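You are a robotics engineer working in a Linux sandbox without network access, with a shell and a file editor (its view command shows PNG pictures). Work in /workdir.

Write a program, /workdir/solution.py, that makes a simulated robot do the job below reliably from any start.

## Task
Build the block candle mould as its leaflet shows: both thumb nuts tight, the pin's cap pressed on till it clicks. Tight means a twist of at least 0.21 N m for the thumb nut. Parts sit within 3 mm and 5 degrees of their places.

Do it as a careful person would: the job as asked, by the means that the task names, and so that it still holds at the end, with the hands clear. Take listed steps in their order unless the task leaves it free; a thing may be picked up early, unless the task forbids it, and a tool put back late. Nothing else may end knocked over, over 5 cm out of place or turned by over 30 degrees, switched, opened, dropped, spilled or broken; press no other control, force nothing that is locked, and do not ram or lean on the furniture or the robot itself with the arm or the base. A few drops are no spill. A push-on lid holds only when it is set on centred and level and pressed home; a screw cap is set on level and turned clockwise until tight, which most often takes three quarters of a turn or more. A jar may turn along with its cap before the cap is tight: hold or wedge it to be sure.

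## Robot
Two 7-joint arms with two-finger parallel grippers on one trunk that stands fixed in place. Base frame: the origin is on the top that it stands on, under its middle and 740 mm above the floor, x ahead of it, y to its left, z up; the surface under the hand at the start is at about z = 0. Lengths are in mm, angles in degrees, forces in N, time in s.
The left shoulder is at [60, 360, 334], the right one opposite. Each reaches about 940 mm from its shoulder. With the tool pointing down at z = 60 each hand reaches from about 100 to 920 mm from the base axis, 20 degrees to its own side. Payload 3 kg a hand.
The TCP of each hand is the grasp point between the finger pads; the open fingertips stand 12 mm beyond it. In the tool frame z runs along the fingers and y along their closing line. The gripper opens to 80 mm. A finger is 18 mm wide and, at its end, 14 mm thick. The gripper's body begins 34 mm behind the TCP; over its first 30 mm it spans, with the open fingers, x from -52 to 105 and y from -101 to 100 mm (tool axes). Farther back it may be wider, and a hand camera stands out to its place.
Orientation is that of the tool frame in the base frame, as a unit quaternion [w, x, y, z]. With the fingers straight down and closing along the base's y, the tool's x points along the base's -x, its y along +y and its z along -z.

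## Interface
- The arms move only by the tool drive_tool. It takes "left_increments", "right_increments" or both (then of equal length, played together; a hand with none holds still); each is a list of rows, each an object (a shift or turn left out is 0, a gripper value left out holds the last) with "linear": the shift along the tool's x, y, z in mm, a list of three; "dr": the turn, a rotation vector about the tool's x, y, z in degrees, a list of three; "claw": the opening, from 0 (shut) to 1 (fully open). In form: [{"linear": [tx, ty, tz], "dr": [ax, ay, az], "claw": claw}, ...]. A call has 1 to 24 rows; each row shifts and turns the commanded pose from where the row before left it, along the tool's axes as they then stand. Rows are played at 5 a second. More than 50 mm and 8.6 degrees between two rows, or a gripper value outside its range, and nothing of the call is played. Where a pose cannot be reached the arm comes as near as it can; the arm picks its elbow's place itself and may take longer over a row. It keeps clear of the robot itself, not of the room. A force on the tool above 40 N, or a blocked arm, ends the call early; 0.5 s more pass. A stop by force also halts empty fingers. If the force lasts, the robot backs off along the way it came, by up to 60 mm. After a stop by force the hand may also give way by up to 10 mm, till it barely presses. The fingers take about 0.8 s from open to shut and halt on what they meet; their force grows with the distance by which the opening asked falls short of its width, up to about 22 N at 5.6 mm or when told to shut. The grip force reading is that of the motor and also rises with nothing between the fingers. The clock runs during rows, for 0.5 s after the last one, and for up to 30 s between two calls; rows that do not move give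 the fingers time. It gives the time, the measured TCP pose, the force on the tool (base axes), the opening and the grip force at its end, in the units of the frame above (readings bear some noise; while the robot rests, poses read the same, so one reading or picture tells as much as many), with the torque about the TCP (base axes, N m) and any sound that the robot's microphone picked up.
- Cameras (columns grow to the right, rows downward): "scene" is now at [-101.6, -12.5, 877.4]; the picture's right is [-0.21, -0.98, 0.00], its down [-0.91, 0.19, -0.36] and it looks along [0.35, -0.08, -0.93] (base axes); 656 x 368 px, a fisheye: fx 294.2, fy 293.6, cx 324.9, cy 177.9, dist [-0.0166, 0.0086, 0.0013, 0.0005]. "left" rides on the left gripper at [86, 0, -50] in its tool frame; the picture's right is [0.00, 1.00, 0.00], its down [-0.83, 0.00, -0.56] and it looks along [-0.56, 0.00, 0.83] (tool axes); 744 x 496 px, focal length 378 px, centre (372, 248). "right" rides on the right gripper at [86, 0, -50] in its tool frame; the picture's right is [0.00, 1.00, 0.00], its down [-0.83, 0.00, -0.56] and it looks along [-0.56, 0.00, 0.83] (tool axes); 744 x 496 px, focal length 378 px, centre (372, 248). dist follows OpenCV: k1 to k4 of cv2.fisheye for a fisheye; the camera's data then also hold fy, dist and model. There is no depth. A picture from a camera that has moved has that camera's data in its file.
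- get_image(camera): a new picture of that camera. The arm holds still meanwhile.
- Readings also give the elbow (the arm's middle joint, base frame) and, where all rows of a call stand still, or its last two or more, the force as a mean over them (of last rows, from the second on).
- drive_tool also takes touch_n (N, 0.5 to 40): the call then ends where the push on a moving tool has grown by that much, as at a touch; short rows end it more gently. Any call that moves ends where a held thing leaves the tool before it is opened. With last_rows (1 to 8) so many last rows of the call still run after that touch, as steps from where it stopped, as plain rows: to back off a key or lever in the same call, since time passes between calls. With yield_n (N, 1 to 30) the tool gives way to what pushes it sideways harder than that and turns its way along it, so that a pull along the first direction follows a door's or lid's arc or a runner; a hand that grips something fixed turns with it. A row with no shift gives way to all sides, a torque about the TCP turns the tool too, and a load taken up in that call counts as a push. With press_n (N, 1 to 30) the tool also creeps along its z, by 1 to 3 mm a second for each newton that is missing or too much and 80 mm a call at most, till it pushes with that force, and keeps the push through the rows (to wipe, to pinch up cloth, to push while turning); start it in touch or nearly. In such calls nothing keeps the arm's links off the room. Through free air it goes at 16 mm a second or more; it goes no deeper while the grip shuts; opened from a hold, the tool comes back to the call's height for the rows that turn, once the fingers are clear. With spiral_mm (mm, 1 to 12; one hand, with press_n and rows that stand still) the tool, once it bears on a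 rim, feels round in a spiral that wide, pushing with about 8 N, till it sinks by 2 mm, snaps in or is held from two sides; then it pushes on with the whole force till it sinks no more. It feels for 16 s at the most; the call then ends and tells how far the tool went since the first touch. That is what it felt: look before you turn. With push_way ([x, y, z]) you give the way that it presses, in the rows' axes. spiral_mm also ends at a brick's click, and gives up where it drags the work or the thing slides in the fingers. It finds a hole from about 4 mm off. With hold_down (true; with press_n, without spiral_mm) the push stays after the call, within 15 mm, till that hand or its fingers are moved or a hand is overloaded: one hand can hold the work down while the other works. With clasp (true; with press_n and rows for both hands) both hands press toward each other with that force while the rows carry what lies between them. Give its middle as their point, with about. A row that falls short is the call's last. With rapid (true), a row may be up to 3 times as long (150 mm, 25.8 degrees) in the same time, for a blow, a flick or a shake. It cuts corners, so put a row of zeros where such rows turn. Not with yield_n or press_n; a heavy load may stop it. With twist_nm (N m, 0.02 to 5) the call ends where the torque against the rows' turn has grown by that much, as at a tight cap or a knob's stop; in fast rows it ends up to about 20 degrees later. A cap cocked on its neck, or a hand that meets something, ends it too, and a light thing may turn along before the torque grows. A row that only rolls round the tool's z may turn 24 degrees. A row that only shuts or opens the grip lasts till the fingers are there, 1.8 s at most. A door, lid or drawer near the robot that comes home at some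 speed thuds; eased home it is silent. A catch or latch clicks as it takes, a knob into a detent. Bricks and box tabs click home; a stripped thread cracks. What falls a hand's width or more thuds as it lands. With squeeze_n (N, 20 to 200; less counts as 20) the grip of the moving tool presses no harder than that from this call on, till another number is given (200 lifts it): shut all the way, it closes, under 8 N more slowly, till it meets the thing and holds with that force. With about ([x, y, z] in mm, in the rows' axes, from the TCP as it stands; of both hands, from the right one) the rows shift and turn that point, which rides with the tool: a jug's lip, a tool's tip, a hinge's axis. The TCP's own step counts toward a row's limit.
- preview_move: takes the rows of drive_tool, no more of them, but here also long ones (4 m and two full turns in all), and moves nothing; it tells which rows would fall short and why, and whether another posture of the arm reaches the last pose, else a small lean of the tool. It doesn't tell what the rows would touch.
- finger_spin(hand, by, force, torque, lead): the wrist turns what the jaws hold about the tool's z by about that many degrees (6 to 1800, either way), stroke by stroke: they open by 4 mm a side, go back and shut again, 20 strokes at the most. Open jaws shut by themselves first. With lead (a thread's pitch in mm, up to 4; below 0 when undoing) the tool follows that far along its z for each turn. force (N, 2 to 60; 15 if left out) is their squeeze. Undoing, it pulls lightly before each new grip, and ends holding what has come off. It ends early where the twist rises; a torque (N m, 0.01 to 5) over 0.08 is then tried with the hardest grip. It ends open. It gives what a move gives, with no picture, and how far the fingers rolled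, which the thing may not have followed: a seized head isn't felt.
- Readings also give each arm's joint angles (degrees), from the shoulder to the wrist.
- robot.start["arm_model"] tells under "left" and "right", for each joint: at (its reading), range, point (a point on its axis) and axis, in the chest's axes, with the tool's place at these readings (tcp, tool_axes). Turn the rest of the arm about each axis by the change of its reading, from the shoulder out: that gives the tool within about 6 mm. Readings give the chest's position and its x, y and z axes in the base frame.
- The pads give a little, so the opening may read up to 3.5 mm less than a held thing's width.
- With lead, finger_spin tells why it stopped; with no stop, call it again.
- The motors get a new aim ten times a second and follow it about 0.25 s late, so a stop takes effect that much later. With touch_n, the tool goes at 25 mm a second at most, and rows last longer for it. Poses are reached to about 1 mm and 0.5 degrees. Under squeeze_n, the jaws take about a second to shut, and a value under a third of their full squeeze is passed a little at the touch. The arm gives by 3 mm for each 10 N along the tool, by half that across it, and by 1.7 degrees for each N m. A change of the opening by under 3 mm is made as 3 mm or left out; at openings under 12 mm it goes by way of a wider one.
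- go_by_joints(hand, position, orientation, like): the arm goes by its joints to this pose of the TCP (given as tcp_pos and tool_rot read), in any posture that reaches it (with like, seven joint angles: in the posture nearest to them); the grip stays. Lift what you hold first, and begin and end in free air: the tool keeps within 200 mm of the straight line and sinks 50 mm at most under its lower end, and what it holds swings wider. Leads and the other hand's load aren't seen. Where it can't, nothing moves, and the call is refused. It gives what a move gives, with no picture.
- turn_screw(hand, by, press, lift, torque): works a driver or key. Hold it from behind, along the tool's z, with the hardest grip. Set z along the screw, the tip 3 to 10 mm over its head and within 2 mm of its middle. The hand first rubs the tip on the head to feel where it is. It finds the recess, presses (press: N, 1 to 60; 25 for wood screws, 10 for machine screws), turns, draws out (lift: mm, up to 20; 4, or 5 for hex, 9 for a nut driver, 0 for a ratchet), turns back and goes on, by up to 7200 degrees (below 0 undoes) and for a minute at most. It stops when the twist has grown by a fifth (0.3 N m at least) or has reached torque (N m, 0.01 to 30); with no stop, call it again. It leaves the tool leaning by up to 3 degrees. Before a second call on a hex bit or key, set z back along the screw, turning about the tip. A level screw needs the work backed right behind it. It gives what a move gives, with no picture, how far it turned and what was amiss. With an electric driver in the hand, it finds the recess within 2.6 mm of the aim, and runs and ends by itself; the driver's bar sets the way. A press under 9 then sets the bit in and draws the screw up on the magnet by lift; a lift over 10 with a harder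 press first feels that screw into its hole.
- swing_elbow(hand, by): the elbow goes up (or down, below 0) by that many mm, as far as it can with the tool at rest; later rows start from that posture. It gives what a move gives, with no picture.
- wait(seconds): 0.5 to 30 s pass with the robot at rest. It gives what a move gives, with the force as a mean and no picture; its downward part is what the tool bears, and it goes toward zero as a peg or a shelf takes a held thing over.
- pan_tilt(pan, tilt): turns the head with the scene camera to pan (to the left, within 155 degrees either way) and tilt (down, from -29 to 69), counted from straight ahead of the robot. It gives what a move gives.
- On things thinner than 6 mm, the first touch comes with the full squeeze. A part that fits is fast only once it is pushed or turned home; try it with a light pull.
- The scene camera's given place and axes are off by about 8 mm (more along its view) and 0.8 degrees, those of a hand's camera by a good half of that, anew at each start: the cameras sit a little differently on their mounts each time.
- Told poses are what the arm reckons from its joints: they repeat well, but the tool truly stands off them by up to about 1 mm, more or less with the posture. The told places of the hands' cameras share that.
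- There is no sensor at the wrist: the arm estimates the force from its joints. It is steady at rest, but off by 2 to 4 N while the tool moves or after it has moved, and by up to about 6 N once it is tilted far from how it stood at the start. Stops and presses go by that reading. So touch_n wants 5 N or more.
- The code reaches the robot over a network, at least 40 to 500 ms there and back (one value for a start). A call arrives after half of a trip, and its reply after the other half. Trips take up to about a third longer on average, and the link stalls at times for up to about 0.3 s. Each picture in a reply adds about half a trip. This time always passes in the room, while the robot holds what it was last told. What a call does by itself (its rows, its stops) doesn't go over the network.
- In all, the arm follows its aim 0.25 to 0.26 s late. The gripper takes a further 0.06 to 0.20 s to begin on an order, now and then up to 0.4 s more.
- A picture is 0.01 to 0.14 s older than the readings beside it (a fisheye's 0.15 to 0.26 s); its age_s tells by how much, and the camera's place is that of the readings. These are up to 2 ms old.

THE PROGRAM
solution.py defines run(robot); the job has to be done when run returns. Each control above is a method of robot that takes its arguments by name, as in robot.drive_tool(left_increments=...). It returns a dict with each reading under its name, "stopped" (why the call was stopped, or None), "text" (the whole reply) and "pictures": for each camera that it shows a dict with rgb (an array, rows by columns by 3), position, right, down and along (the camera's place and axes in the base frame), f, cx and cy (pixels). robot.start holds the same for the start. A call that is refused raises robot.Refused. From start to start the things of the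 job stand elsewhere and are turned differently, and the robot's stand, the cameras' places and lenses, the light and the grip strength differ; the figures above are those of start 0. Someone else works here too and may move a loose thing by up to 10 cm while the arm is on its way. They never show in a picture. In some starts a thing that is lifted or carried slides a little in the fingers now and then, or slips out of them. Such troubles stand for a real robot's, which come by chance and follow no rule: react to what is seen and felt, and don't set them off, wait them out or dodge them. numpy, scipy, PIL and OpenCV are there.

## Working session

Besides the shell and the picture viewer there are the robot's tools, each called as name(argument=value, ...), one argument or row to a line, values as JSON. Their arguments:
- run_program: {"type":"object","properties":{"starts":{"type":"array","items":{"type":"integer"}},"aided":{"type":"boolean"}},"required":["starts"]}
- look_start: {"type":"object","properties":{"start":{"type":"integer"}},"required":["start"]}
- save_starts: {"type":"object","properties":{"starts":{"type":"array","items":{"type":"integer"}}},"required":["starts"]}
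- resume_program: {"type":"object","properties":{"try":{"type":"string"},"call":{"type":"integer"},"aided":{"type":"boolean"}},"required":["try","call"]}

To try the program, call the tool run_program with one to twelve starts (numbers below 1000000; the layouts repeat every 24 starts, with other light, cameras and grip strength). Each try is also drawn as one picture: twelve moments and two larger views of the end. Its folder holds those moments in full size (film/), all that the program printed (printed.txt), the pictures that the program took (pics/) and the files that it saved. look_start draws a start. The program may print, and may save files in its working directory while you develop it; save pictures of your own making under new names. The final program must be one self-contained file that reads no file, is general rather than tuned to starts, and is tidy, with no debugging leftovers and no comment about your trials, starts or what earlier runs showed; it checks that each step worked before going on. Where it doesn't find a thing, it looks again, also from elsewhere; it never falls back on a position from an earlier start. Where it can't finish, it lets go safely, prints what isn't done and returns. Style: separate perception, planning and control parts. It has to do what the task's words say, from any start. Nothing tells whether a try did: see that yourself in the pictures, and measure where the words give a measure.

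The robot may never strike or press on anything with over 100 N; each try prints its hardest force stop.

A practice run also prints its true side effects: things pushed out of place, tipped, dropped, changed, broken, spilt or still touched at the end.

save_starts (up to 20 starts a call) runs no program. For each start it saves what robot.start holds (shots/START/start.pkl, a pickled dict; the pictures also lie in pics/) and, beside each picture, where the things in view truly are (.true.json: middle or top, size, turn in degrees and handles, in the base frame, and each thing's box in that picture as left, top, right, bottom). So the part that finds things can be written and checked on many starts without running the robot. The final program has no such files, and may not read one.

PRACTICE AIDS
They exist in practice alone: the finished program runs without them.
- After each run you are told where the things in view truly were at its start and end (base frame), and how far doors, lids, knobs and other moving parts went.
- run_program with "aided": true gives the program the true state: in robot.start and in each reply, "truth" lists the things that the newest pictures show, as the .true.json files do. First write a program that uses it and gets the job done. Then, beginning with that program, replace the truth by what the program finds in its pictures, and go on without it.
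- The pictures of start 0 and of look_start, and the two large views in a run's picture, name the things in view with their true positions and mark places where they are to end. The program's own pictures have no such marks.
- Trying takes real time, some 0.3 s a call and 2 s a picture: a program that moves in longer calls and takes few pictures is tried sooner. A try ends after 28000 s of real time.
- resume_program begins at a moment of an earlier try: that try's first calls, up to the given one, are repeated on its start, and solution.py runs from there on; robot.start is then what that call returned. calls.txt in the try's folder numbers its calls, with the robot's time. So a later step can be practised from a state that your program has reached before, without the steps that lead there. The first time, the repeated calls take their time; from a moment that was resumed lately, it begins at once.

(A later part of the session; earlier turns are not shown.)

```bash
cd /workdir && cat src/30_perception.py
```

```text
# ================================================================================================
# Perception
# ================================================================================================

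# Spans of hue (degrees), saturation, and brightness as a share of the picture's median.
PAINTS = {
    'metal': ((0, 360), (0, 0.3), (0.25, 9)), 'paper': ((0, 360), (0, 0.35), (0.5, 9)),
    'black': ((0, 360), (0, 0.45), (0, 0.7)), 'wood': ((18, 48), (0.2, 0.75), (0.3, 9)),
    'pink': ((305, 368), (0.12, 0.6), (0.5, 9)), 'red': ((345, 378), (0.4, 1), (0.3, 9)),
    'brass': ((25, 62), (0.5, 1), (0.3, 9)), 'teal': ((140, 215), (0.12, 1), (0.15, 9)),
    'amber': ((20, 55), (0.2, 0.9), (0.25, 9)),
}
LYING = (4, 4, 0.7, 0.3, 0.3, 4)  # how far a first guess at a thing on the table may be off
UNSEEN = 0.35  # what an edge counts for where a picture can't show it


@dataclass
class Sighting:
    pose: np.ndarray
    support: float  # the share of the edge points in view that lie on an edge of the picture
    points: int


def best_of(sightings):
    return max(sightings, key=lambda seen: seen.support, default=Sighting(shift(), 0.0, 0))


class View:
    """One picture of a hand camera, with the pose of the tool and the camera's place on it."""

    def __init__(self, picture, tool, mount, opening):
        self.rgb = picture['rgb'].astype(np.float32)
        self.focal, self.centre = picture['f'], np.array([picture['cx'], picture['cy']]) - 0.5
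        self.tool, self.mount, self.opening = tool, mount, opening
        self.in_front = [(tool, hand_solids(opening)[:6])]
        self._maps = {}

    def past(self, pose, solids):
        """The same picture, blind also where it shows a part in the hand."""
        view = copy.copy(self)
        view.in_front, view._maps = [*self.in_front, (pose, solids)], {}
        return view

    @property
    def camera(self):
        return self.tool @ self.mount

    @property
    def eye(self):
        return self.camera[:3, 3]

    def pixels(self, points):
        local = (points - self.eye) @ self.camera[:3, :3]
        return local[..., :2] / np.maximum(local[..., 2:], 1e-3) * self.focal + self.centre

    def cells(self, points):
        """Rows and columns of points; those outside the picture fall on its border."""
        at = np.clip(self.pixels(points) + 0.5, 0, np.array(self.rgb.shape[1::-1]) - 1).astype(int)
        return at[..., 1], at[..., 0]

    def _kept(self, key, make):
        if key not in self._maps:
            self._maps[key] = make()
        return self._maps[key]

    @property
    def blind(self):
        """The picture's border, and where it shows the fingers."""
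        def make():
            mask = np.ones(self.rgb.shape[:2], np.uint8)
            mask[6:-6, 6:-6] = 0
            for pose, solids in self.in_front:
                for solid in solids:
                    skin = carry(pose, box_skin(solid, 20))
                    ahead = self.pixels(skin[(skin - self.eye) @ self.camera[:3, 2] > 10])
                    if len(ahead):
                        cv2.fillConvexPoly(mask, cv2.convexHull(ahead.round().astype(np.int32)), 1)
            return cv2.dilate(mask, np.ones((5, 5), np.uint8)) > 0
        return self._kept('blind', make)

    def painted(self, paint):
        """1 where the picture shows a paint, 0 where it doesn't, a half where it is blind or dazzled."""
        def make():
            hue, saturation, value = cv2.split(cv2.cvtColor(cv2.blur(self.rgb, (3, 3)), cv2.COLOR_RGB2HSV))
            hues, *spans = PAINTS[paint]
            mask = (hue - hues[0]) % 360 <= hues[1] - hues[0]
            for levels, (low, high) in zip((saturation, value / np.median(value[~self.blind])), spans):
                mask &= (levels >= low) & (levels <= high)
            glare = (value > 235) & ~mask
            return np.where(self.blind | glare, 0.5, mask).astype(np.float32)
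        return self._kept(paint, make)

    def edge_maps(self, spread):
        """For eight ways of an edge: how clear an edge of that way lies within so many pixels."""
        def make():
            smooth = cv2.GaussianBlur(self.rgb, (0, 0), 0.8)
            gx, gy = (cv2.Sobel(smooth, -1, *order, scale=1 / 8) for order in ((1, 0), (0, 1)))
            rises = [np.linalg.norm(gy * np.float32(np.cos(way)) - gx * np.float32(np.sin(way)), axis=2)
                     for way in np.arange(8) * np.pi / 8]
            disc = cv2.getStructuringElement(cv2.MORPH_ELLIPSE, (2 * spread + 1,) * 2)
            maps = []
            for k in range(8):
                clear = np.clip((rises[k] - 1.5 * rises[k - 4] - 1) / 8, 0, 1)
                clear = cv2.blur(cv2.dilate(clear, disc), (spread | 1, spread | 1))
                maps.append(np.where(self.blind, UNSEEN, clear))
            return np.array(maps, np.float32)
        return self._kept(spread, make)

    def sees(self, points, blockers):
        """Which points are in the picture and behind none of the (pose, boxes) blockers."""
        seen = ~self.blind[self.cells(points)]
        for pose, solids in blockers:
            starts = carry(inverse(pose), points)[:, None]
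            ways = unit(carry(inverse(pose), self.eye) - starts) + 1e-9
            low, high = (solids[:, 0] + 0.3 - starts) / ways, (solids[:, 1] - 0.3 - starts) / ways
            enter, leave = np.minimum(low, high).max(axis=2), np.maximum(low, high).min(axis=2)
            near = np.linalg.norm(self.eye - points, axis=1)[:, None]
            seen &= ~((leave > 1.5) & (enter < leave) & (enter < near)).any(axis=1)
        return seen

    def edge_offsets(self, at, across, reach):
        """How far across, in pixels, the picture's edge lies from each point, and if there is one."""
        steps = np.arange(-reach - 1, reach + 1.01, 0.5)
        beside = np.array([-1, 0, 1])[:, None] * (across[:, None, None, ::-1] * [1, -1])
        grid = at[:, None, None] + steps[:, None, None] * across[:, None, None] + beside
        samples = cv2.remap(self.rgb, grid.reshape(len(at), -1, 2).astype(np.float32), None, cv2.INTER_CUBIC)
        profile = samples.reshape(len(at), len(steps), 3, 3).mean(axis=2)
        rise = np.linalg.norm(profile[:, 2:] - profile[:, :-2], axis=2)
        before, here, after, steps = rise[:, :-2], rise[:, 1:-1], rise[:, 2:], steps[2:-2]
        merit = here * (here >= before) * (here >= after) * np.exp(-0.5 * (steps / reach) ** 2)
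        best = np.arange(len(at)), merit.argmax(axis=1)
        bend = np.minimum(before - 2 * here + after, -1e-6)[best]
        return steps[best[1]] + np.clip(0.25 * (before - after)[best] / bend, -0.25, 0.25), merit[best] > 6

    def outline(self, shape, pose, blockers):
        """The edge points of a shape that this picture should show, and the edges' ways."""
        points, ways = shape.seen_from(carry(inverse(pose), self.eye))
        seen = self.sees(carry(pose, points), [*blockers, (pose, shape.solids)])
        return points[seen], ways[seen]


def fit(views, shape, start, pivot, slack, blockers=(), reaches=(4, 3, 2, 1.5, 1.5)):
    """Draws a pose onto the pictures' edges. Slack is how far it may be off, in the pivot's axes."""
    def placed(step):
        return pivot @ nudge(step) @ inverse(pivot) @ start

    step, stiffness = np.zeros(6), 1 / np.square(slack)
    for reach in reaches:
        pose, rows = placed(step), [np.zeros((0, 8))]
        for view in views:
            points, ways = view.outline(shape, pose, blockers)
            if len(points):
                at = view.pixels(carry(pose, points))
                across = unit(view.pixels(carry(pose, points + 0.1 * ways)) - at)[:, ::-1] * [1, -1]
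                slopes = [((view.pixels(carry(placed(step + small), points)) - at) * across).sum(axis=1)
                          for small in np.eye(6) * 0.01]
                rows.append(np.c_[np.transpose(slopes) / 0.01, np.transpose(view.edge_offsets(at, across, reach))])
        rows = np.concatenate(rows)
        slopes, offsets, found, change = rows[:, :6], rows[:, 6], rows[:, 7] > 0, np.zeros(6)
        for _ in range(5):
            weights = found / (1 + ((offsets - slopes @ change) / max(0.35, reach / 4)) ** 2)
            change = np.linalg.solve(slopes.T * weights @ slopes + np.diag(stiffness),
                                     slopes.T * weights @ offsets - stiffness * step)
        step = step + change
    on_edge = found & (np.abs(offsets - slopes @ change) < 0.8)
    return Sighting(placed(step), on_edge.sum() / max(len(rows), 1), len(rows))


def edge_merit(view, shape, pose, shifts, grain, blockers):
    """How well a shape's edges lie on the picture's when it is moved by each of some close shifts."""
    middle = shift(*shifts.mean(axis=0)) @ pose
    facing = len(shape.seen_from(carry(inverse(middle), view.eye))[0])
    points, ways = view.outline(shape, middle, blockers)
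    if not len(points):
        return np.full(len(shifts), UNSEEN)
    some = np.linspace(0, len(points) - 1, min(len(points), 110)).astype(int)
    way = view.pixels(carry(middle, (points + ways)[some])) - view.pixels(carry(middle, points[some]))
    bins = np.round(np.arctan2(way[:, 1], way[:, 0]) * 8 / np.pi).astype(int) % 8
    spread = int(np.clip(0.7 * grain * view.focal / np.linalg.norm(view.eye - middle[:3, 3]), 1, 6))
    merit = view.edge_maps(spread)[(bins, *view.cells(carry(pose, points[some]) + shifts[:, None]))]
    return UNSEEN + (merit.mean(axis=1) - UNSEEN) * len(points) / facing


def paint_merit(views, kind, pose, shifts=np.zeros((1, 3))):
    """The share of a thing's spots that show its paint, when it is moved by each of the shifts."""
    points = carry(pose, kind.spots) + shifts[:, None]
    return np.mean([view.painted(kind.paint)[view.cells(points)].mean(axis=1) for view in views], axis=0)


def likely_poses(views, shape, trials, grain, blockers):
    """Trials are pairs of a pose and shifts for it. Gives the best of every patch, best first."""
    best = {}
    for pose, shifts in trials:
        patches = (shifts[:, :2] + 25) // 50 @ [1, 1000]
        for patch in np.unique(patches):
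            near = shifts[patches == patch]
            merit = np.mean([edge_merit(view, shape, pose, near, grain, blockers) for view in views], axis=0)
            if merit.max() > best.get(patch, (-1,))[0]:
                best[patch] = merit.max(), shift(*near[merit.argmax()]) @ pose
    return [pose for _, pose in sorted(best.values(), key=lambda pair: -pair[0])]


def lattice(step, *halves):
    """Points a step apart in a box around the origin."""
    axes = [np.arange(-(half // step), half // step + 1) * step for half in halves]
    return np.stack(np.meshgrid(*axes, indexing='ij'), -1).reshape(-1, len(halves)).astype(float)


def track(views, shape, pose, slack, blockers, pivot=None):
    """Finds a shape about where it should be: tries poses within twice the slack, then fits the best."""
    pivot = pose if pivot is None else pivot
    corners = carry(inverse(pivot) @ pose, shape.corners)
    levers = np.radians([np.linalg.norm(np.delete(corners, axis, 1), axis=1).max() for axis in range(3)])
    spans = 2 * np.r_[slack[:3], levers * slack[3:]]
    grain = max(2.5 * np.linalg.norm(views[-1].eye - pose[:3, 3]) / views[-1].focal, spans.max() / 6.1)
    shifts, trials = lattice(grain, *spans[:3]) @ pivot[:3, :3].T, []
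    for swing in lattice(grain, *spans[3:]):
        turned = pivot @ turn(*swing / levers) @ inverse(pivot) @ pose
        merit = np.mean([edge_merit(view, shape, turned, shifts, grain, blockers) for view in views], axis=0)
        merit -= 0.02 * (np.linalg.norm(shifts, axis=1) + np.linalg.norm(swing)) / spans.max()
        trials.append((merit.max(), shift(*shifts[merit.argmax()]) @ turned))
    starts = [pose, *(start for _, start in sorted(trials, key=lambda trial: -trial[0])[:2])]
    return best_of(fit(views, shape, start, pivot, slack, blockers, (6, 4, 3, 2, 1.5, 1.5)) for start in starts)


def find_again(views, shape, pose, slack, wide_slack, blockers, pivot=None, margin=0.15):
    """Tracks a shape that should not have moved. Gives the sighting and whether it clearly did move."""
    steady = track(views, shape, pose, slack, blockers, pivot)
    if steady.support < 1 - margin:
        moved = track(views, shape, pose, wide_slack, blockers, pivot)
        if moved.support > steady.support + margin:
            return moved, True
    return steady, False


class Grip:
    """A part in a hand, and what the hand's pictures show of how it sits there."""
    FIRM, SLID = (0.2, 0.6, 0.2, 0.5, 0.1, 0.5), (2, 0.6, 4, 0.5, 4, 0.5)  # slacks in the tool's axes

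    def __init__(self, side, thing, hold, pose, opening):
        self.side, self.thing, self.planned, self.opening = side, thing, hold, opening
        squared = as_step(pose @ hold.pose) * [1, 0, 1, 0, 1, 0]  # the pads centre the part and square it up
        self.pose = self.anchor = nudge(squared) @ inverse(hold.pose)
        self.squash = np.diag([1, opening / hold.width if thing.kind is PAD else 1, 1, 1])

    @property
    def hold(self):
        if self.planned.rough or is_near(self.planned.pose, inverse(self.pose), 1.5, 1.5):
            return self.planned
        return Hold(inverse(self.pose), self.planned.width)

    def watch(self, view):
        """Fits the part to a picture of its hand. Gives the picture for looking past the part."""
        shape, frame = self.thing.kind.shape, view.tool @ self.squash
        seen, slid = find_again([view], shape, frame @ self.anchor, self.FIRM, self.SLID, (), view.tool, 0.08)
        if seen.support < 0.45:
            swung = best_of(track([view], shape, frame @ turn(y=pitch) @ self.anchor, self.SLID, (), view.tool)
                            for pitch in (-26, -13, 13, 26))
            if swung.support > seen.support + 0.25:
                seen, slid = swung, True
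        if seen.support > 0.4:
            self.pose = inverse(frame) @ seen.pose
            self.pose[:3, :3] = Rotation.from_matrix(self.pose[:3, :3]).as_matrix()
            if slid:
                log('  SLID', as_step(self.pose @ inverse(self.anchor)))
                self.anchor = self.pose
        return view.past(view.tool @ self.pose, shape.solids)


def true_mount(views, poses):
    """The camera's place on the tool that lets a thing's poses in several pictures agree best, and their scatter."""
    def misses(steps):
        mount, pose = views[0].mount @ nudge(steps[:6]), poses[0] @ nudge(steps[6:])
        return np.array([as_step(inverse(pose) @ view.tool @ mount @ inverse(view.camera) @ seen)
                         for view, seen in zip(views, poses)])

    def weighed(steps):
        return np.r_[(misses(steps) / [0.25, 0.25, 0.35, 0.15, 0.15, 0.05]).ravel(),
                     steps[:6] / [5, 5, 5, 0.35, 0.35, 0.35]]

    steps = least_squares(weighed, np.zeros(12), loss='soft_l1').x
    return views[0].mount @ nudge(steps[:6]), float(np.sqrt(np.mean(misses(steps)[:, :3] ** 2)))


def credit(views, kind, seen):
    """A sighting with its support lessened where it rests on few points or the paint is wrong."""
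    seen.support *= min(1, seen.points / 30) * (1 + paint_merit(views, kind, seen.pose)[0]) / 2
    return seen


def attitudes(kind, yaw, step, spin_step):
    """Turns about its middle, some steps apart, that cover all the ways in which a thing can lie."""
    for tilt in np.linspace(0, kind.steepest, round(kind.steepest / step) + 1):
        sine = np.sin(np.radians(tilt))
        span = 360 if sine > 0.01 else kind.period
        spins = np.linspace(0, kind.period, max(1, round(kind.period * sine / spin_step)), endpoint=False)
        for swing in np.linspace(-span / 2, span / 2, max(1, round(span / step)), endpoint=False):
            for spin in spins:
                yield turn(z=yaw + swing) @ turn(x=tilt) @ turn(z=spin) @ shift(z=-kind.height / 2)


class Ground:
    """The heights of the known things around a point of the table."""
    GRAIN, CELLS, WINDOW = 2.0, 300, 130

    def __init__(self, middle, supports):
        self.middle, heights = middle, np.zeros((self.CELLS, self.CELLS), np.float32)
        for pose, solids in supports:
            points = carry(pose, np.concatenate([box_skin(solid, 0.7 * self.GRAIN) for solid in solids]))
            np.maximum.at(heights, self._cells(points), points[:, 2])
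        self.heights = cv2.erode(heights, np.ones((3, 3)))

    def _cells(self, points):
        cells = np.clip((points[..., :2] - self.middle[:2]) / self.GRAIN + self.CELLS / 2, 0, self.CELLS - 1)
        return cells[..., 0].astype(int), cells[..., 1].astype(int)

    def resting(self, shape, pose, shifts):
        """Level shifts, each raised till the shape just rests on the ground."""
        skin = carry(pose, shape.skin)
        skin = skin[np.argsort(skin[:, 2])]
        underside = skin[np.unique(skin[:, :2] // 6 @ [1, 1000], return_index=True)[1]]
        rises = self.heights[self._cells(underside + shifts[:, None])] - underside[:, 2]
        return np.c_[shifts[:, :2], rises.max(axis=1)]

    def find(self, views, kind, shape, yaw, blockers):
        """Sightings of a thing that lies anyhow on this ground."""
        reach = np.hypot(kind.girth, kind.height / 2)
        grain = np.clip(reach / 8, 3, 6)
        step, spin_step = np.degrees(1.5 * grain / np.array([reach, kind.girth]))
        window, trials = lattice(grain, self.WINDOW, self.WINDOW, 0) + self.middle, []
        for pose in attitudes(kind, yaw, step, spin_step):
            shifts = self.resting(kind.shape, pose, window)
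            trials.append((pose, shifts[paint_merit(views, kind, pose, shifts) >= 0.4]))
        lean, spin = step / 2 if kind.steepest else 0.05, spin_step / 2 if kind.period else 0.01
        slack = np.array([*[grain / 2] * 3, lean, lean, spin])
        return [track(views, shape, pose, slack, blockers, pose @ shift(z=kind.height / 2))
                for pose in likely_poses(views, shape, trials, grain, ())[:12]]


class Table:
    """Where pictures from above show the table top bare, and where something covers it."""
    GRAIN, CORNER, CELLS = 3.0, np.array([-90.0, -870.0]), (250, 460)

    def __init__(self, views):
        self.views = views
        grid = np.dstack([np.indices(self.CELLS).transpose(1, 2, 0) * self.GRAIN + self.CORNER,
                          np.zeros(self.CELLS)])
        before_robot = (np.abs(grid[..., :2] - [280, -80]) < [200, 380]).all(axis=2)
        bare = np.zeros(self.CELLS, np.uint8)
        for view in views:
            cells = view.cells(grid)
            tint = np.log(cv2.blur(view.rgb, (3, 3))[cells] + 1) @ [[-0.5, 0.5], [1, 0], [-0.5, -0.5]]
            seen = ~view.blind[cells]
            sample = tint[seen & before_robot]
            green, warm = np.median(sample[sample[:, 0] > np.percentile(sample[:, 0], 45)], axis=0)
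            bare |= seen & (np.abs(tint - [1.3 * green, warm]) < [0.78 * green, 0.07]).all(axis=2)
        _, labels, stats, _ = cv2.connectedComponentsWithStats(cv2.morphologyEx(bare, cv2.MORPH_OPEN, np.ones((3, 3))))
        bare = np.uint8((labels > 0) & (stats[labels, cv2.CC_STAT_AREA] > 1000))
        top = cv2.fillConvexPoly(np.zeros_like(bare), cv2.convexHull(cv2.findNonZero(bare)), 1)
        self.points, self.covered = grid[top > 0], grid[top > bare]
        self._room = cv2.distanceTransform(bare, cv2.DIST_L2, 5) * self.GRAIN

    def room(self, points):
        """How far the table is bare around each point."""
        cells = np.clip((points[..., :2] - self.CORNER) / self.GRAIN + 0.5, 0, np.subtract(self.CELLS, 1)).astype(int)
        return self._room[cells[..., 0], cells[..., 1]]

    def strangers(self, clutter):
        """Points on whatever covers the table ahead of the robot's feet, away from the known things."""
        points = self.covered[(np.abs(self.covered[:, 0] - 320) < 140)]
        return points[clutter.distance(points) > 40][::2] + [0, 0, 36]

    def find(self, kind, blockers, where=None, yaws=None):
        """Sightings of a kind that lies by itself on the table, best first."""
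        grain = self.GRAIN * (2 if np.ptp(kind.shape.corners, axis=0).max() > 150 else 1)
        small = kind.girth < 20  # such a thing may pass for bare table, whose colour it mirrors
        where, trials = (self.points if small else self.covered) if where is None else where, []
        where = where[((where[:, :2] - self.CORNER) % grain == 0).all(axis=1)]
        rest = shift(*-carry(kind.rest, kind.spots[0])[:2]) @ kind.rest
        step = np.degrees(1.5 * grain / np.linalg.norm(carry(rest, kind.shape.skin)[:, :2], axis=1).max())
        for yaw in np.arange(*(yaws or (0, kind.period or 1)), step):
            pose, shifts = turn(z=yaw) @ rest, where
            for spot in () if small else carry(pose, kind.spots):
                shifts = shifts[self.room(shifts + spot) <= 2 * self.GRAIN]
            shifts = shifts[self._apartness(kind, pose, shifts) >= 0.3]
            trials.append((pose, shifts[paint_merit(self.views, kind, pose, shifts) >= 0.45]))
        found = []
        for pose in likely_poses(self.views, kind.shape, trials, grain, blockers)[:8]:
            seen = credit(self.views, kind, fit(self.views, kind.shape, pose, shift(*pose[:3, 3]), LYING, blockers))
            alone = self._apartness(kind, seen.pose)[0]
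            seen.support *= min(1, 0.5 + alone) if kind.girth > 40 else min(1, 0.06 + alone) ** 2
            found.append(seen)
        return sorted(found, key=lambda seen: -seen.support)

    def _apartness(self, kind, pose, shifts=np.zeros((1, 3))):
        """The share of a band around a thing in which the table is bare."""
        corners = carry(pose, kind.shape.corners)[:, :2].astype(np.float32)
        middle, size, angle = cv2.minAreaRect(corners)
        band = cv2.boxPoints((middle, np.add(size, 18), angle))
        sides = np.roll(band, -1, axis=0) - band
        counts = np.round(16 * np.linalg.norm(sides, axis=1) / np.linalg.norm(sides, axis=1).sum())
        band = np.concatenate([corner + np.outer(np.arange(0.5, count) / count, side)
                               for corner, side, count in zip(band, sides, counts)])
        return (self.room(band + shifts[:, None, :2]) > 0).mean(axis=1)
```

```bash
cd /workdir && cat src/40_arm_model.py; sed -n 1,200p src/50_planner.py
```

```text
# ================================================================================================
# Planning
# ================================================================================================

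class ArmModel:
    """Kinematics and rough bulk of one arm. A posture is a row of seven joint readings."""

    # Per joint: the twist and the side step from the joint before, then the step along the axis.
    LINKS = [turn(x=twist) @ shift(aside, 0, along) for twist, aside, along in (
        (0, 0, 0), (-90, 0, 0), (90, 0, 316), (90, 82.5, 0), (-90, -82.5, 384), (90, 0, 0), (90, 88, 207))]
    ZERO = np.array([0, 0, 0, 0, 0, 180, 180.0])
    # Balls (x, y, z, radius) around the pedestal and each link, with the berth that the robot gives itself.
    # The last link is the tool.
    BALLS = (
        ((7, 11, -294, 87), (-76, -5, -287, 85), (5, 4, -227, 94), (61, -15, -330, 59)),
        ((1, -2, -161, 63), (-6, -25, -119, 65), (-11, -30, -25, 60), (0, -68, 0, 64)),
        ((-2, -21, 82, 63), (-4, -41, 47, 68), (1, -102, 23, 63), (3, -160, -2, 61)),
        ((0, 0, -95, 60), (42, 35, -42, 64), (83, 55, 0, 62)),
        ((0, 0, 55, 58), (-40, 35, 30, 58), (-83, 95, 0, 58)),
        ((0, 0, -230, 56), (0, 45, -180, 44), (0, 75, -125, 36), (0, 85, -65, 38), (0, 75, 0, 52)),
        ((-8, 2, 6, 42), (31, 20, 11, 43), (85, 30, 2, 54), (88, -8, 3, 53), (75, 52, -2, 52)),
        ((-12, 4, -142, 43), (18, 5, -145, 46), (-12, 73, -112, 33), (93, 3, -67, 26), (57, -3, -89, 17),
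         (-31, -1, -49, 32), (-21, 2, -83, 40), (2, -72, -98, 39), (14, 91, -83, 18),
         *((0, y, -52, 31) for y in (-82, 82)), *((0, y, z, 28) for y in (-41, 0, 41) for z in (-54, -89)),
         (0, -49, 9, 18), (0, 49, 9, 18)),
    )
    LINK_OF = np.concatenate([[k] * len(balls) for k, balls in enumerate(BALLS)])
    RADII = np.array([ball[3] for balls in BALLS for ball in balls], float)
    MAST = np.array([(-29, -10, 26, 53), (16, 11, 32, 30), (16, -11, 32, 30), (1, 0, 76, 28), (-24, -9, 84, 35),
                     *((-17 - 0.17 * z, 0, 130 + z, 22) for z in range(0, 480, 30)),
                     *((-95, 0, z, 34) for z in range(610, 800, 45)), (-130, 0, 880, 97)], float)

    def __init__(self, told, chest):
        self.shoulder = np.array(told['point'][0]) + chest
        self.limits = np.array(told['range'], float)
        side = np.sign(told['axis'][0][2])
        self.sense = np.array([side, 1, side, -1, side, -1, side])

    @classmethod
    def _link(cls, k, angles):
        spin = np.zeros(np.shape(angles) + (4, 4))
        spin[..., 0, 0] = spin[..., 1, 1] = np.cos(angles)
        spin[..., 1, 0] = np.sin(angles)
        spin[..., 0, 1] = -spin[..., 1, 0]
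        spin[..., 2, 2] = spin[..., 3, 3] = 1
        return cls.LINKS[k] @ spin

    def frames(self, postures):
        """The frames of the pedestal and the seven links, for rows of postures."""
        angles = np.radians(np.atleast_2d(postures) * self.sense + self.ZERO)
        frames = [np.broadcast_to(shift(*self.shoulder), (len(angles), 4, 4))]
        for k in range(7):
            frames.append(frames[-1] @ self._link(k, angles[:, k]))
        return frames

    def balls(self, postures):
        return np.concatenate([(frame @ np.c_[np.array(balls)[:, :3], np.ones(len(balls))].T)[:, :3]
                               for frame, balls in zip(self.frames(postures), self.BALLS)],
                              axis=2).transpose(0, 2, 1)

    def postures(self, pose, spacing=2.5):
        """The postures within the joint limits that reach a pose, for a sweep of the last joint."""
        last = np.radians(np.arange(*self.limits[6], spacing) * self.sense[6] + self.ZERO[6])
        wrist = pose @ inverse(self._link(6, last))
        seen = (inverse(wrist) @ np.r_[self.shoulder, 1])[:, :3]
        upper, lower = np.hypot(316, 82.5), np.hypot(384, 82.5)
        with np.errstate(invalid='ignore', divide='ignore'):
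            bend = np.arccos(((seen ** 2).sum(1) - upper ** 2 - lower ** 2) / (2 * upper * lower))
            elbow = -bend - np.arctan2(82.5, 316) - np.arctan2(82.5, 384)
            along = inverse(self._link(3, np.nan_to_num(elbow)) @ self._link(4, 0.0)) @ [0, 0, -316, 1]
            roll = np.arcsin(seen[:, 2] / along[:, 0])
        found = []
        for fifth in (roll, np.pi - roll):
            sixth = (np.arctan2(along[:, 2], along[:, 0] * np.cos(fifth))
                     - np.arctan2(seen[:, 1], seen[:, 0]))
            forearm = self._link(3, elbow) @ self._link(4, fifth) @ self._link(5, sixth)
            ball = wrist[:, :3, :3] @ forearm[:, :3, :3].transpose(0, 2, 1)
            for sign in (1, -1):
                found.append(np.c_[np.arctan2(sign * ball[:, 1, 2], sign * ball[:, 0, 2]),
                                   sign * np.arccos(np.clip(ball[:, 2, 2], -1, 1)),
                                   np.arctan2(sign * ball[:, 2, 1], -sign * ball[:, 2, 0]),
                                   elbow, fifth, sixth, last])
        middle = self.limits.mean(axis=1)
        found = (np.degrees(np.concatenate(found)) - self.ZERO) * self.sense
        found = (found - middle + 180) % 360 - 180 + middle
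        return found[self.slack(found).min(axis=1) >= 0]

    def jacobians(self, postures):
        """The tool's poses, and how they move with each joint: mm per radian, and radians times 200."""
        frames = np.stack(self.frames(postures)[1:], axis=1)
        axes = frames[..., :3, 2] * self.sense[:, None]
        moves = np.cross(axes, frames[:, -1:, :3, 3] - frames[..., :3, 3])
        return frames[:, -1], np.concatenate([moves, 200 * axes], axis=2).transpose(0, 2, 1)

    def follow(self, postures, poses):
        """The postures that lead through close poses with the least motion; not a number where none does."""
        chain = []
        for pose in poses:
            for _ in range(2):
                now, jacobians = self.jacobians(np.nan_to_num(postures))
                spin = pose[:3, :3] @ now[:, :3, :3].transpose(0, 2, 1)
                error = np.c_[pose[:3, 3] - now[:, :3, 3], 100 * (spin - spin.transpose(0, 2, 1))[:, [2, 0, 1], [1, 2, 0]]]
                across = jacobians.transpose(0, 2, 1)
                change = across @ np.linalg.solve(jacobians @ across + np.eye(6), error[..., None])
                postures = postures + np.degrees(change[..., 0])
            postures = np.where(np.abs(error).max(axis=1, keepdims=True) < 5, postures, np.nan)
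            chain.append(postures)
        return np.array(chain)

    def slack(self, postures):
        """How far each joint is from its nearer limit."""
        return np.minimum(postures - self.limits[:, 0], self.limits[:, 1] - postures)

    @staticmethod
    def _gap(centres, radii, others, other_radii):
        spans = np.linalg.norm(centres[:, :, None] - others[:, None], axis=-1)
        return (spans - radii[:, None] - other_radii).min(axis=(1, 2))

    def own_gap(self, balls):
        """The least gap between the far links and the arm's own near links or the mast."""
        far, near = np.arange(len(self.RADII)) >= np.argmax(self.LINK_OF == 5) + 2, self.LINK_OF <= 2
        moving = self.LINK_OF >= 3
        return np.minimum(self._gap(balls[:, far], self.RADII[far], balls[:, near], self.RADII[near]),
                          self._gap(balls[:, moving], self.RADII[moving], self.MAST[None, :, :3], self.MAST[:, 3]))

    def gap_to_arm(self, balls, other):
        return self._gap(balls, self.RADII, other, self.RADII)


class Clutter:
    """Points on the skins of the things that an arm has to keep clear of."""

    def __init__(self, things, *others):
        self.points = np.concatenate([[(0, 0, -999)], *others,
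                                      *(carry(thing.pose, thing.kind.shape.skin) for thing in things)])
        self.tree = cKDTree(self.points[::3])

    def distance(self, points):
        return np.minimum(self.tree.query(points, distance_upper_bound=150)[0], 150)

    def near(self, pose, reach):
        """The points within a level reach of a pose."""
        return self.points[np.linalg.norm(self.points[:, :2] - pose[:2, 3], axis=1) < reach]


class Scene:
    """What the program knows of the things on the table. A part in a hand is not among them."""

    def __init__(self):
        self.things, self.table = [], None
        self.strangers = np.zeros((0, 3))  # points on things that are no part of the job

    def all_of(self, kind):
        return [thing for thing in self.things if thing.kind is kind]

    @property
    def placed(self):
        """The things whose places are known."""
        return [thing for thing in self.things if not thing.astray and not (thing.on and thing.on.astray)]

    def blockers(self, *without):
        return [(thing.pose, thing.kind.shape.solids) for thing in self.placed if thing not in without]

    def clutter(self, without=None, filled=()):
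        """The clutter without one thing, as it will be once some more seats are filled."""
        coming = [Thing(seat.kind, seat.pose) for seat in filled]
        return Clutter([thing for thing in self.things if thing is not without] + coming, self.strangers)

    def vacant(self, kind, seats=None):
        """Those of some seats, or else of the rack's slots, that are for a kind and have none like it in them."""
        seats = rack_slots(*self.all_of(RACK)) if seats is None else seats
        return [seat for seat in seats if seat.kind is kind and not self.is_taken(kind, seat.pose)]

    def is_taken(self, kind, pose):
        """Whether a known thing of a kind's shape is about where one at some pose would be."""
        middle = Thing(kind, pose).middle
        return any(np.linalg.norm((thing.middle - middle) * [1, 1, 0.6]) < 14
                   for thing in self.placed if thing.kind.shape is kind.shape)


@dataclass(eq=False)
class Route:
    """A way between a gate high over the table and a pose for work, from which it rises straight up."""
    side: str
    gate: np.ndarray
    above: np.ndarray
    lifted: np.ndarray
    work: np.ndarray
    stroke: list  # the poses that the hand has to go through from the pose for work
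    posture: np.ndarray  # at the gate
    cost: float


@dataclass(eq=False)
class Move:
    """How one arm takes a part to a seat."""
    thing: Thing
    hold: Hold
    fetch: Route
    seat: Seat
    twin: np.ndarray
    drop: float
    bring: Route
    cost: float


GATE_HEIGHT = 330.0
ROOM = box((-400, 680), (-1000, 540), (-400, 1400))  # the arms stay within this
PARKED = {'left': np.array([0, -54, 0, 132, 0, 102, 0.0]), 'right': np.array([-18, -42, -28, 126, -20, 95, -12.0])}
ARM_COSTS = {'right': 0.0, 'left': 2.0}
STROKE = 60.0  # how far a nut is turned in one grip
# How a route may bow on its way up: a climb with a step and a tilt toward a heading, which is 0 away from the
# shoulder, and then the height of its gate.
BOWS = [(40, *bow, GATE_HEIGHT) for bow in ((0, 0, 0), (45, 0, 0), (0, 15, 0), (90, 0, 0), (-45, 0, 0),
                                            (40, 15, 70), (40, 15, -70), (-90, 0, 0), (0, -15, 0))]
BOWS += [(130, 100, 0, 0, GATE_HEIGHT), (170, 116, -36, -11, 190), (125, 160, -35, 0, 190)]
WIDE_BOWS = [(climb, step, tilt, heading, height) for height, heading, (climb, step), tilt in itertools.product(
    (GATE_HEIGHT, 190), sorted(range(-150, 181, 30), key=abs), ((25, 70), (130, 60), (40, 130), (110, 130)), (0, -25))]


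def gap_to_solids(points, pose, solids):
    """The least distance from some points to each of some boxes at a pose, up to 10 mm."""
    local = (points - pose[:3, 3]) @ pose[:3, :3]
    near = ((local > solids[:, 0].min(axis=0) - 10) & (local < solids[:, 1].max(axis=0) + 10)).all(axis=1)
    return box_distance(local[near], solids).min(axis=0, initial=10)


def hand_is_clear(points, poses, opening):
    solids = hand_solids(opening)
    needed = np.where(np.arange(len(solids)) < 6, 0.8, 4.0)
    for pose in poses:
        lowest = pose[2, 3] + (solids * pose[2, :3]).min(axis=1).sum(axis=1)
        if (lowest < needed).any() or (
                gap_to_solids(points[points[:, 2] > lowest.min() - 5], pose, solids) < needed).any():
            return False
    return True


def opening_for(hold, taking):
    return min(80.0, max(hold.width + (16 if taking else 8), 13))


def holds_as_it_lies(thing, clutter):
    """More holds for a part that has fallen: from above, with the fingertips as low as its ground allows."""
    kind, near = thing.kind, clutter.near(thing.pose, 400)
    found = [Hold(shift(z=kind.height) @ turn(x=180) @ hold.pose, hold.width, hold.cost, True)
             for hold in kind.holds if hold.rough and tilt_of(thing.pose) > 170]
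    seeds = [hold for hold in kind.holds if hold.pose[2, 2] < -0.999]
    for flip, seed, by_end, pitch in itertools.product(kind.flips, seeds, (False, True), (0, 20, -24, 35, 46)):
        height = min(seed.pose[2, 3], kind.height - 3) if by_end else 0.55 * kind.height
        pose = thing.pose @ flip @ shift(z=height - seed.pose[2, 3]) @ seed.pose
        across = pose[:3, 1].copy()
        down = unit(across[2] * across - UP)
        pose[:3, :3] = np.c_[np.cross(across, down), across, down]
        for sink in (15, 8, 4, 2.5, 1.2, 0.4) if abs(across[2]) < 0.72 else ():
            work = pose @ shift(z=min(sink - tip_depth(pitch), 0)) @ turn(y=pitch)
            if hand_is_clear(near, [work], opening_for(seed, True)):
                found.append(Hold(inverse(thing.pose) @ work, seed.width, seed.cost + 6 * abs(across[2]) + by_end))
                break
    return found


def tipped(kind, hold, tilt):
    """How a hand can set a part on the table so near to a tilt that it falls that way: one pose, or none."""
    leeway, drop = (14, 0.5) if tilt else (32, 5)
    poses = [FINGERS_DOWN @ turn(y=pitch) @ inverse(hold.pose) for pitch in range(-40, 71, 2)]
    for pose in sorted(poses, key=lambda pose: abs(tilt_of(pose) - tilt)):
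        if abs(tilt_of(pose) - tilt) > leeway:
            break
        for height in (0, drop):
            low = shift(*-carry(pose, [0, 0, kind.height / 2])[:2], height - carry(pose, kind.shape.skin)[:, 2].min())
            if hand_is_clear(np.zeros((0, 3)), [low @ pose @ hold.pose], opening_for(hold, False)):
                return [low @ pose]
    return []


def stroke_poses(axis, start, angle=STROKE):
    """The poses of a tool that turns a nut clockwise about an upright axis."""
    pivot = shift(*axis[:3, 3])
    return [pivot @ turn(z=-turned) @ inverse(pivot) @ start
            for turned in np.linspace(0, angle, int(abs(angle) / 7.6) + 2)]


class Planner:
    """Chooses the arm, the hold and the arm's postures for each move of a part."""

    def __init__(self, scene, models):
        self.scene, self.models = scene, models
        self.refused = []  # the routes that the robot said it can't follow
        self.other_arm = {side: models[other].balls(PARKED[other]) for side, other in itertools.permutations(models)}

    def gaps(self, side, postures, clutter):
        """For each posture, the arm's gaps to its own body, to the other arm and to the room's things."""
        model = self.models[side]
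        balls = model.balls(postures)
        room, links = -box_distance(balls, [ROOM])[..., 0], (model.LINK_OF >= 3) & (model.LINK_OF <= 6)
        room[:, links] = np.min([room[:, links], balls[:, links, 2] - 12, clutter.distance(balls[:, links])], axis=0)
        return np.c_[model.own_gap(balls), model.gap_to_arm(balls, self.other_arm[side]),
                     (room - model.RADII)[:, model.LINK_OF >= 3].min(axis=1)]

    def strain(self, side, postures, clutter):
        """How awkward each posture is; infinite where the arm is at a limit or too near anything."""
        model, strain = self.models[side], np.full(len(postures), np.inf)
        usable = np.nan_to_num(model.slack(postures).min(axis=1)) >= 1.5
        if usable.any():
            postures = postures[usable]
            agility = np.linalg.svd(model.jacobians(postures)[1], compute_uv=False)[:, -1]
            gaps = self.gaps(side, postures, clutter) - [0, 3, 0]
            margins = np.c_[model.slack(postures) / 15, (agility - 15) / 50, (gaps + 2) / [42, 45, 27]]
            costs = 4 * (np.clip(1 - margins, 0, 1) ** 2).sum(axis=1) + np.clip(6 - gaps, 0, 8).sum(axis=1) / 2
            costs += np.abs(postures[:, [2, 4]]).sum(axis=1) / 300
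            strain[usable] = np.where(margins.min(axis=1) > 0, costs, np.inf)
        return strain

    def stances(self, side, pose, clutter):
        """The usable postures for a pose, easiest first, and their strains."""
        postures = self.models[side].postures(pose)
        strain = self.strain(side, postures, clutter)
        order = np.argsort(strain)[:np.isfinite(strain).sum()]
        return postures[order], strain[order]

    def trace(self, side, starts, poses, clutter):
        """Follows poses from several postures. Gives the last postures and the cost of each way."""
        model = self.models[side]
        chain = model.follow(starts, poses)
        worst = self.strain(side, chain.reshape(-1, 7), clutter).reshape(-1, len(starts)).max(axis=0)
        cramped = np.nan_to_num(model.slack(chain)).min(axis=(0, 2)) < 8
```

```bash
cd /workdir && sed -n 201,420p src/50_planner.py
```

```text
        return chain[-1], np.maximum(0.3 * worst, worst - 3) + 2.5 * cramped

    def sweep_is_clear(self, side, start, end, clutter, load):
        """Whether the arm and its load stay in free air while the joints turn evenly."""
        model = self.models[side]
        postures = np.linspace(start, end, int(np.abs(end - start).max() / 4) + 2)
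        hand, tools = model.LINK_OF == 7, model.frames(postures)[-1]
        gaps = [*self.gaps(side, postures, clutter).T,
                (clutter.distance(model.balls(postures)[:, hand]) - model.RADII[hand]).min(axis=1),
                tools[:, 2, 3] - GATE_HEIGHT + 60]
        if load is not None:
            gaps.append(clutter.distance([carry(tool, load) for tool in tools]).min(axis=1))
        return all(gap.min() >= min(12, gap[0], gap[-1]) - 1 for gap in gaps)

    def way(self, side, start, end, load=None):
        """Postures that lead from one posture in free air to another. The load is a held part's points."""
        clutter = self.scene.clutter()
        if self.sweep_is_clear(side, start, end, clutter, load):
            return [end]
        chance = np.random.default_rng(0)
        for spread in (20, 35, 55):
            vias = start + chance.uniform(0.2, 0.8, (1500, 1)) * (end - start) + chance.normal(0, spread, (1500, 7))
            tools = self.models[side].frames(vias)[-1]
            vias = vias[(tools[:, 2, 3] > GATE_HEIGHT) & (tools[:, 2, 2] < -0.4)]
            vias = vias[self.strain(side, vias, clutter) < 5]
            vias = sorted(vias, key=lambda via: np.linalg.norm(via - start) + np.linalg.norm(via - end))[:30]
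            firsts = [via for via in vias if self.sweep_is_clear(side, start, via, clutter, load)]
            lasts = [via for via in vias if self.sweep_is_clear(side, via, end, clutter, load)]
            for first, last in sorted(itertools.product(firsts, lasts), key=lambda pair: pair[0] is not pair[1]):
                if self.sweep_is_clear(side, first, last, clutter, load):
                    return [first, end] if first is last else [first, last, end]
        return None

    def route(self, side, kind, hold, work, rise, opening, clutter, limit=np.inf, stroke=()):
        """The easiest route by which a hand gets to a part and away again, with it or without, or None."""
        model, near = self.models[side], clutter.near(work, 300)
        if not hand_is_clear(near, [work, *stroke], opening):
            return None
        starts, strain = self.stances(side, work, clutter)
        lifted = between(work, shift(z=rise) @ work, 12)
        if not len(starts) or strain[0] > limit or not hand_is_clear(near, lifted, opening):
            return None
        some = np.unique((np.linspace(0, 1, 26) ** 1.5 * (len(starts) - 1)).astype(int))
        strain = strain[some] + (2 * self.trace(side, starts[some], stroke, clutter)[1] if stroke else 0)
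        starts = model.follow(starts[some], lifted[::-2][::-1])[-1]
        usable = np.isfinite(strain + self.strain(side, starts, clutter))
        starts, strain, best = starts[usable], strain[usable], None
        with_part = np.r_[near, carry(work @ inverse(hold.pose), kind.shape.skin)]
        outward = bearing(model.shoulder, work[:3, 3])

        def load_gap(pose):
            return gap_to_solids(near, pose @ inverse(hold.pose), kind.shape.solids).min()

        least_gap = min(3, load_gap(lifted[-1]) - 1)
        for climb, step, tilt, heading, height in BOWS + WIDE_BOWS * hold.rough if usable.any() else ():
            pivot = upright(*lifted[-1][:3, 3], outward + heading)
            above = pivot @ shift(step, 0, climb) @ turn(y=tilt) @ inverse(pivot) @ lifted[-1]
            gate = shift(z=max(height - above[2, 3], 1)) @ above
            way = between(lifted[-1], above, 15) + between(above, gate, 30)
            if hand_is_clear(with_part, way, opening) and all(load_gap(pose) > least_gap for pose in way):
                ends, costs = self.trace(side, starts, way, clutter)
                costs += strain + abs(step) / 150 + abs(tilt) / 25 + 2 * (height < GATE_HEIGHT)
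                costs += self.doubt(side, work, ends)
                if costs.min() < (np.inf if best is None else best.cost):
                    best = Route(side, gate, above, lifted[-1], work, stroke, ends[costs.argmin()], costs.min())
                if costs.min() < strain.min() + 1:
                    break
        return best

    def doubt(self, side, work, postures):
        """What it costs more to try a route like some that were refused."""
        costs = np.zeros(len(postures))
        for route in self.refused:
            if route.side == side and apart(route.work, work) < 20 and tilt_of(inverse(route.work) @ work) < 10:
                same = (np.abs(postures - route.posture).max(axis=1) < 20) & is_near(route.work, work, 3, 3)
                costs += np.where(same, np.inf, 1.2)
        return costs

    def direct(self, thing, seats, grip=None, filled=(), routes=None):
        """The easiest move of a part to one of the seats in one hold, or None.

        With a grip, the part is in that hand already. The move is made once some more seats are filled.
        Routes that were planned before in the same scene can be handed in.
        """
        clutter, kind, best = self.scene.clutter(thing, filled), thing.kind, None
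        routes = {} if routes is None else routes

        def route(side, hold, work, rise, opening, limit):
            key = side, rise, opening, *work.round(2).ravel()
            if key not in routes:
                routes[key] = self.route(side, kind, hold, work, rise, opening, clutter, limit)
            return routes[key]

        options = [(grip.side, grip.hold)] if grip else itertools.product(
            ARM_COSTS, kind.holds + (holds_as_it_lies(thing, clutter) if thing.fallen else []))
        for side, hold in sorted(options, key=lambda option: ARM_COSTS[option[0]] + option[1].cost):
            spent = ARM_COSTS[side] + hold.cost
            limit = np.inf if best is None else best.cost - spent - 0.8
            if limit < 0:
                break
            ends, fetch = list(self.ends(seats, hold, clutter)), None
            if ends and not grip:
                rise = 6 if hold.rough else 25
                fetch = route(side, hold, thing.pose @ hold.pose, rise, opening_for(hold, True), 2 * limit)
                if fetch is None:
                    continue
                spent += 0.5 * fetch.cost
            for seat, twin, drop, work in ends:
                bring = route(side, hold, work, seat.depth - drop + 16, opening_for(hold, False), limit)
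                cost = np.inf if bring is None else spent + bring.cost + drop / 25
                cost += 0 if seat.tilt is None else abs(tilt_of(twin) - seat.tilt) / 5
                if cost < (np.inf if best is None else best.cost):
                    best = Move(thing, hold, fetch, seat, twin, drop, bring, cost)
        return best

    @staticmethod
    def ends(seats, hold, clutter):
        """The ways in which the hand has room to set a part on a seat: with the least drop for each twin."""
        twins = None
        for seat in seats:
            near = clutter.near(seat.pose, 300)
            if twins is None:
                twins = seat.kind.twins if seat.tilt is None else tipped(seat.kind, hold, seat.tilt)
            for twin in () if hold.rough and seat.on else twins:
                for drop in seat.drops:
                    work = shift(z=drop) @ seat.pose @ twin @ hold.pose
                    if hand_is_clear(near, [work], opening_for(hold, False)):
                        yield seat, twin, drop, work
                        break

    def free_spots(self, thing, filled=()):
        """Where a part can be set down: in the rack, or on bare table where the arms have most room."""
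        return self.scene.vacant(thing.kind) if thing.kind in RACKED else self.bare_spots(thing, filled)

    def bare_spots(self, thing, filled=()):
        clutter, radius = self.scene.clutter(thing, filled), thing.kind.girth
        spots = lattice(20, 180, 500, 0) + [320, -200, 0]
        spots = spots[(self.scene.table.room(spots) > radius + 8) & (clutter.distance(spots) > radius + 15)]
        reach = np.linalg.norm(spots[:, :2] - self.models['right'].shoulder[:2], axis=1)
        merit = (clutter.distance(spots + [0, 0, 90]) + np.minimum(clutter.distance(spots), 70)
                 - np.maximum(np.abs(reach - 440) - 130, 0))
        chosen = []
        for spot in spots[np.argsort(-merit)]:
            if len(chosen) < 8 and all(np.linalg.norm(spot - other) > 60 for other in chosen):
                chosen.append(spot)
        return [Seat(thing.kind, upright(*spot, yaw), 0) for spot in chosen
                for yaw in np.arange(0, thing.kind.period or 1, 45)]

    def relay(self, thing, seats, grip=None, filled=()):
        """A move that sets a part down where a direct move can take it to one of the seats, or None."""
        best, found, routes = None, dict(vars(thing)), {}
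        for spot in self.free_spots(thing, filled):
            thing.put(spot.pose)
            second = self.direct(thing, seats, None, filled)
            vars(thing).update(found)
            first = second and self.direct(thing, [spot], grip, (), routes)
            if first:
                first.cost += second.cost + 3
                if best is None or first.cost < best.cost:
                    best = first
                if second.cost < 6:
                    break
        return best

    def tip_over(self, thing, grip=None):
        """A move that turns a fallen part from its head onto its side, or from there upright, or None."""
        spots = {tuple(spot.pose[:3, 3]) for spot in self.bare_spots(thing)}
        seats = [Seat(thing.kind, upright(*spot, yaw), 0, tilt=90 * (tilt_of(thing.pose) > 120))
                 for spot in spots for yaw in range(0, 360, 45)]
        return self.direct(thing, seats, grip)

    def move(self, things, seats, grip=None):
        """The next move toward having one of some parts on one of some seats, or None."""
        moves = [self.direct(thing, seats, grip) for thing in things]
        if not any(move and move.cost < 12 for move in moves):
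            moves += [self.tip_over(thing, grip) if thing.overturned else self.relay(thing, seats, grip)
                      for thing in things]
        return min(filter(None, moves), key=lambda move: move.cost, default=None)

    def access(self, part, place, choices, motion=lambda work: ()):
        """The easiest of some holds for work on a part that stays on its ground and the route to it, or None.

        The motion gives the poses that the hand has to go through from its pose for work.
        """
        clutter, best, least = self.scene.clutter(part), None, np.inf
        for side, hold in itertools.product(ARM_COSTS, choices):
            spent, work = ARM_COSTS[side] + hold.cost, place @ hold.pose
            if not hold.rough and spent < least:
                route = self.route(side, part.kind, hold, work, 30, opening_for(hold, False), clutter,
                                   least - spent, motion(work))
                if route and spent + route.cost < least:
                    best, least = (hold, route), spent + route.cost
        return best

    def elbow_room(self, base):
        """Short shifts away from the robot for a base that stands too near a shoulder, best first."""
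        columns = np.array([ArmModel.MAST[0, :2], *(model.shoulder[:2] for model in self.models.values())])
        clutter, skin, found = self.scene.clutter(base), carry(base.pose, BASE.shape.skin), []

        def distances(step):
            return np.linalg.norm(base.pose[:2, 3] + step[:2] - columns, axis=1)

        now = distances(np.zeros(2))[1:].min()
        for step in lattice(7, 42, 42, 0) if now < 280 else ():
            gap = clutter.distance(skin[::3] + np.outer(np.linspace(0.25, 1, 4), step)[:, None]).min(axis=1)
            gain = min(distances(step)[1:].min(), 330) - now
            if gain > 15 and gap[-1] > 12 and gap.min() > 8 and np.linalg.norm(step) < 45:
                merit = gain + min(distances(step)[0], 280) + min(gap[-1], 40) / 3 - np.linalg.norm(step) / 4
                found.append((merit, step))
        return [step for _, step in sorted(found, key=lambda pair: -pair[0])]
```

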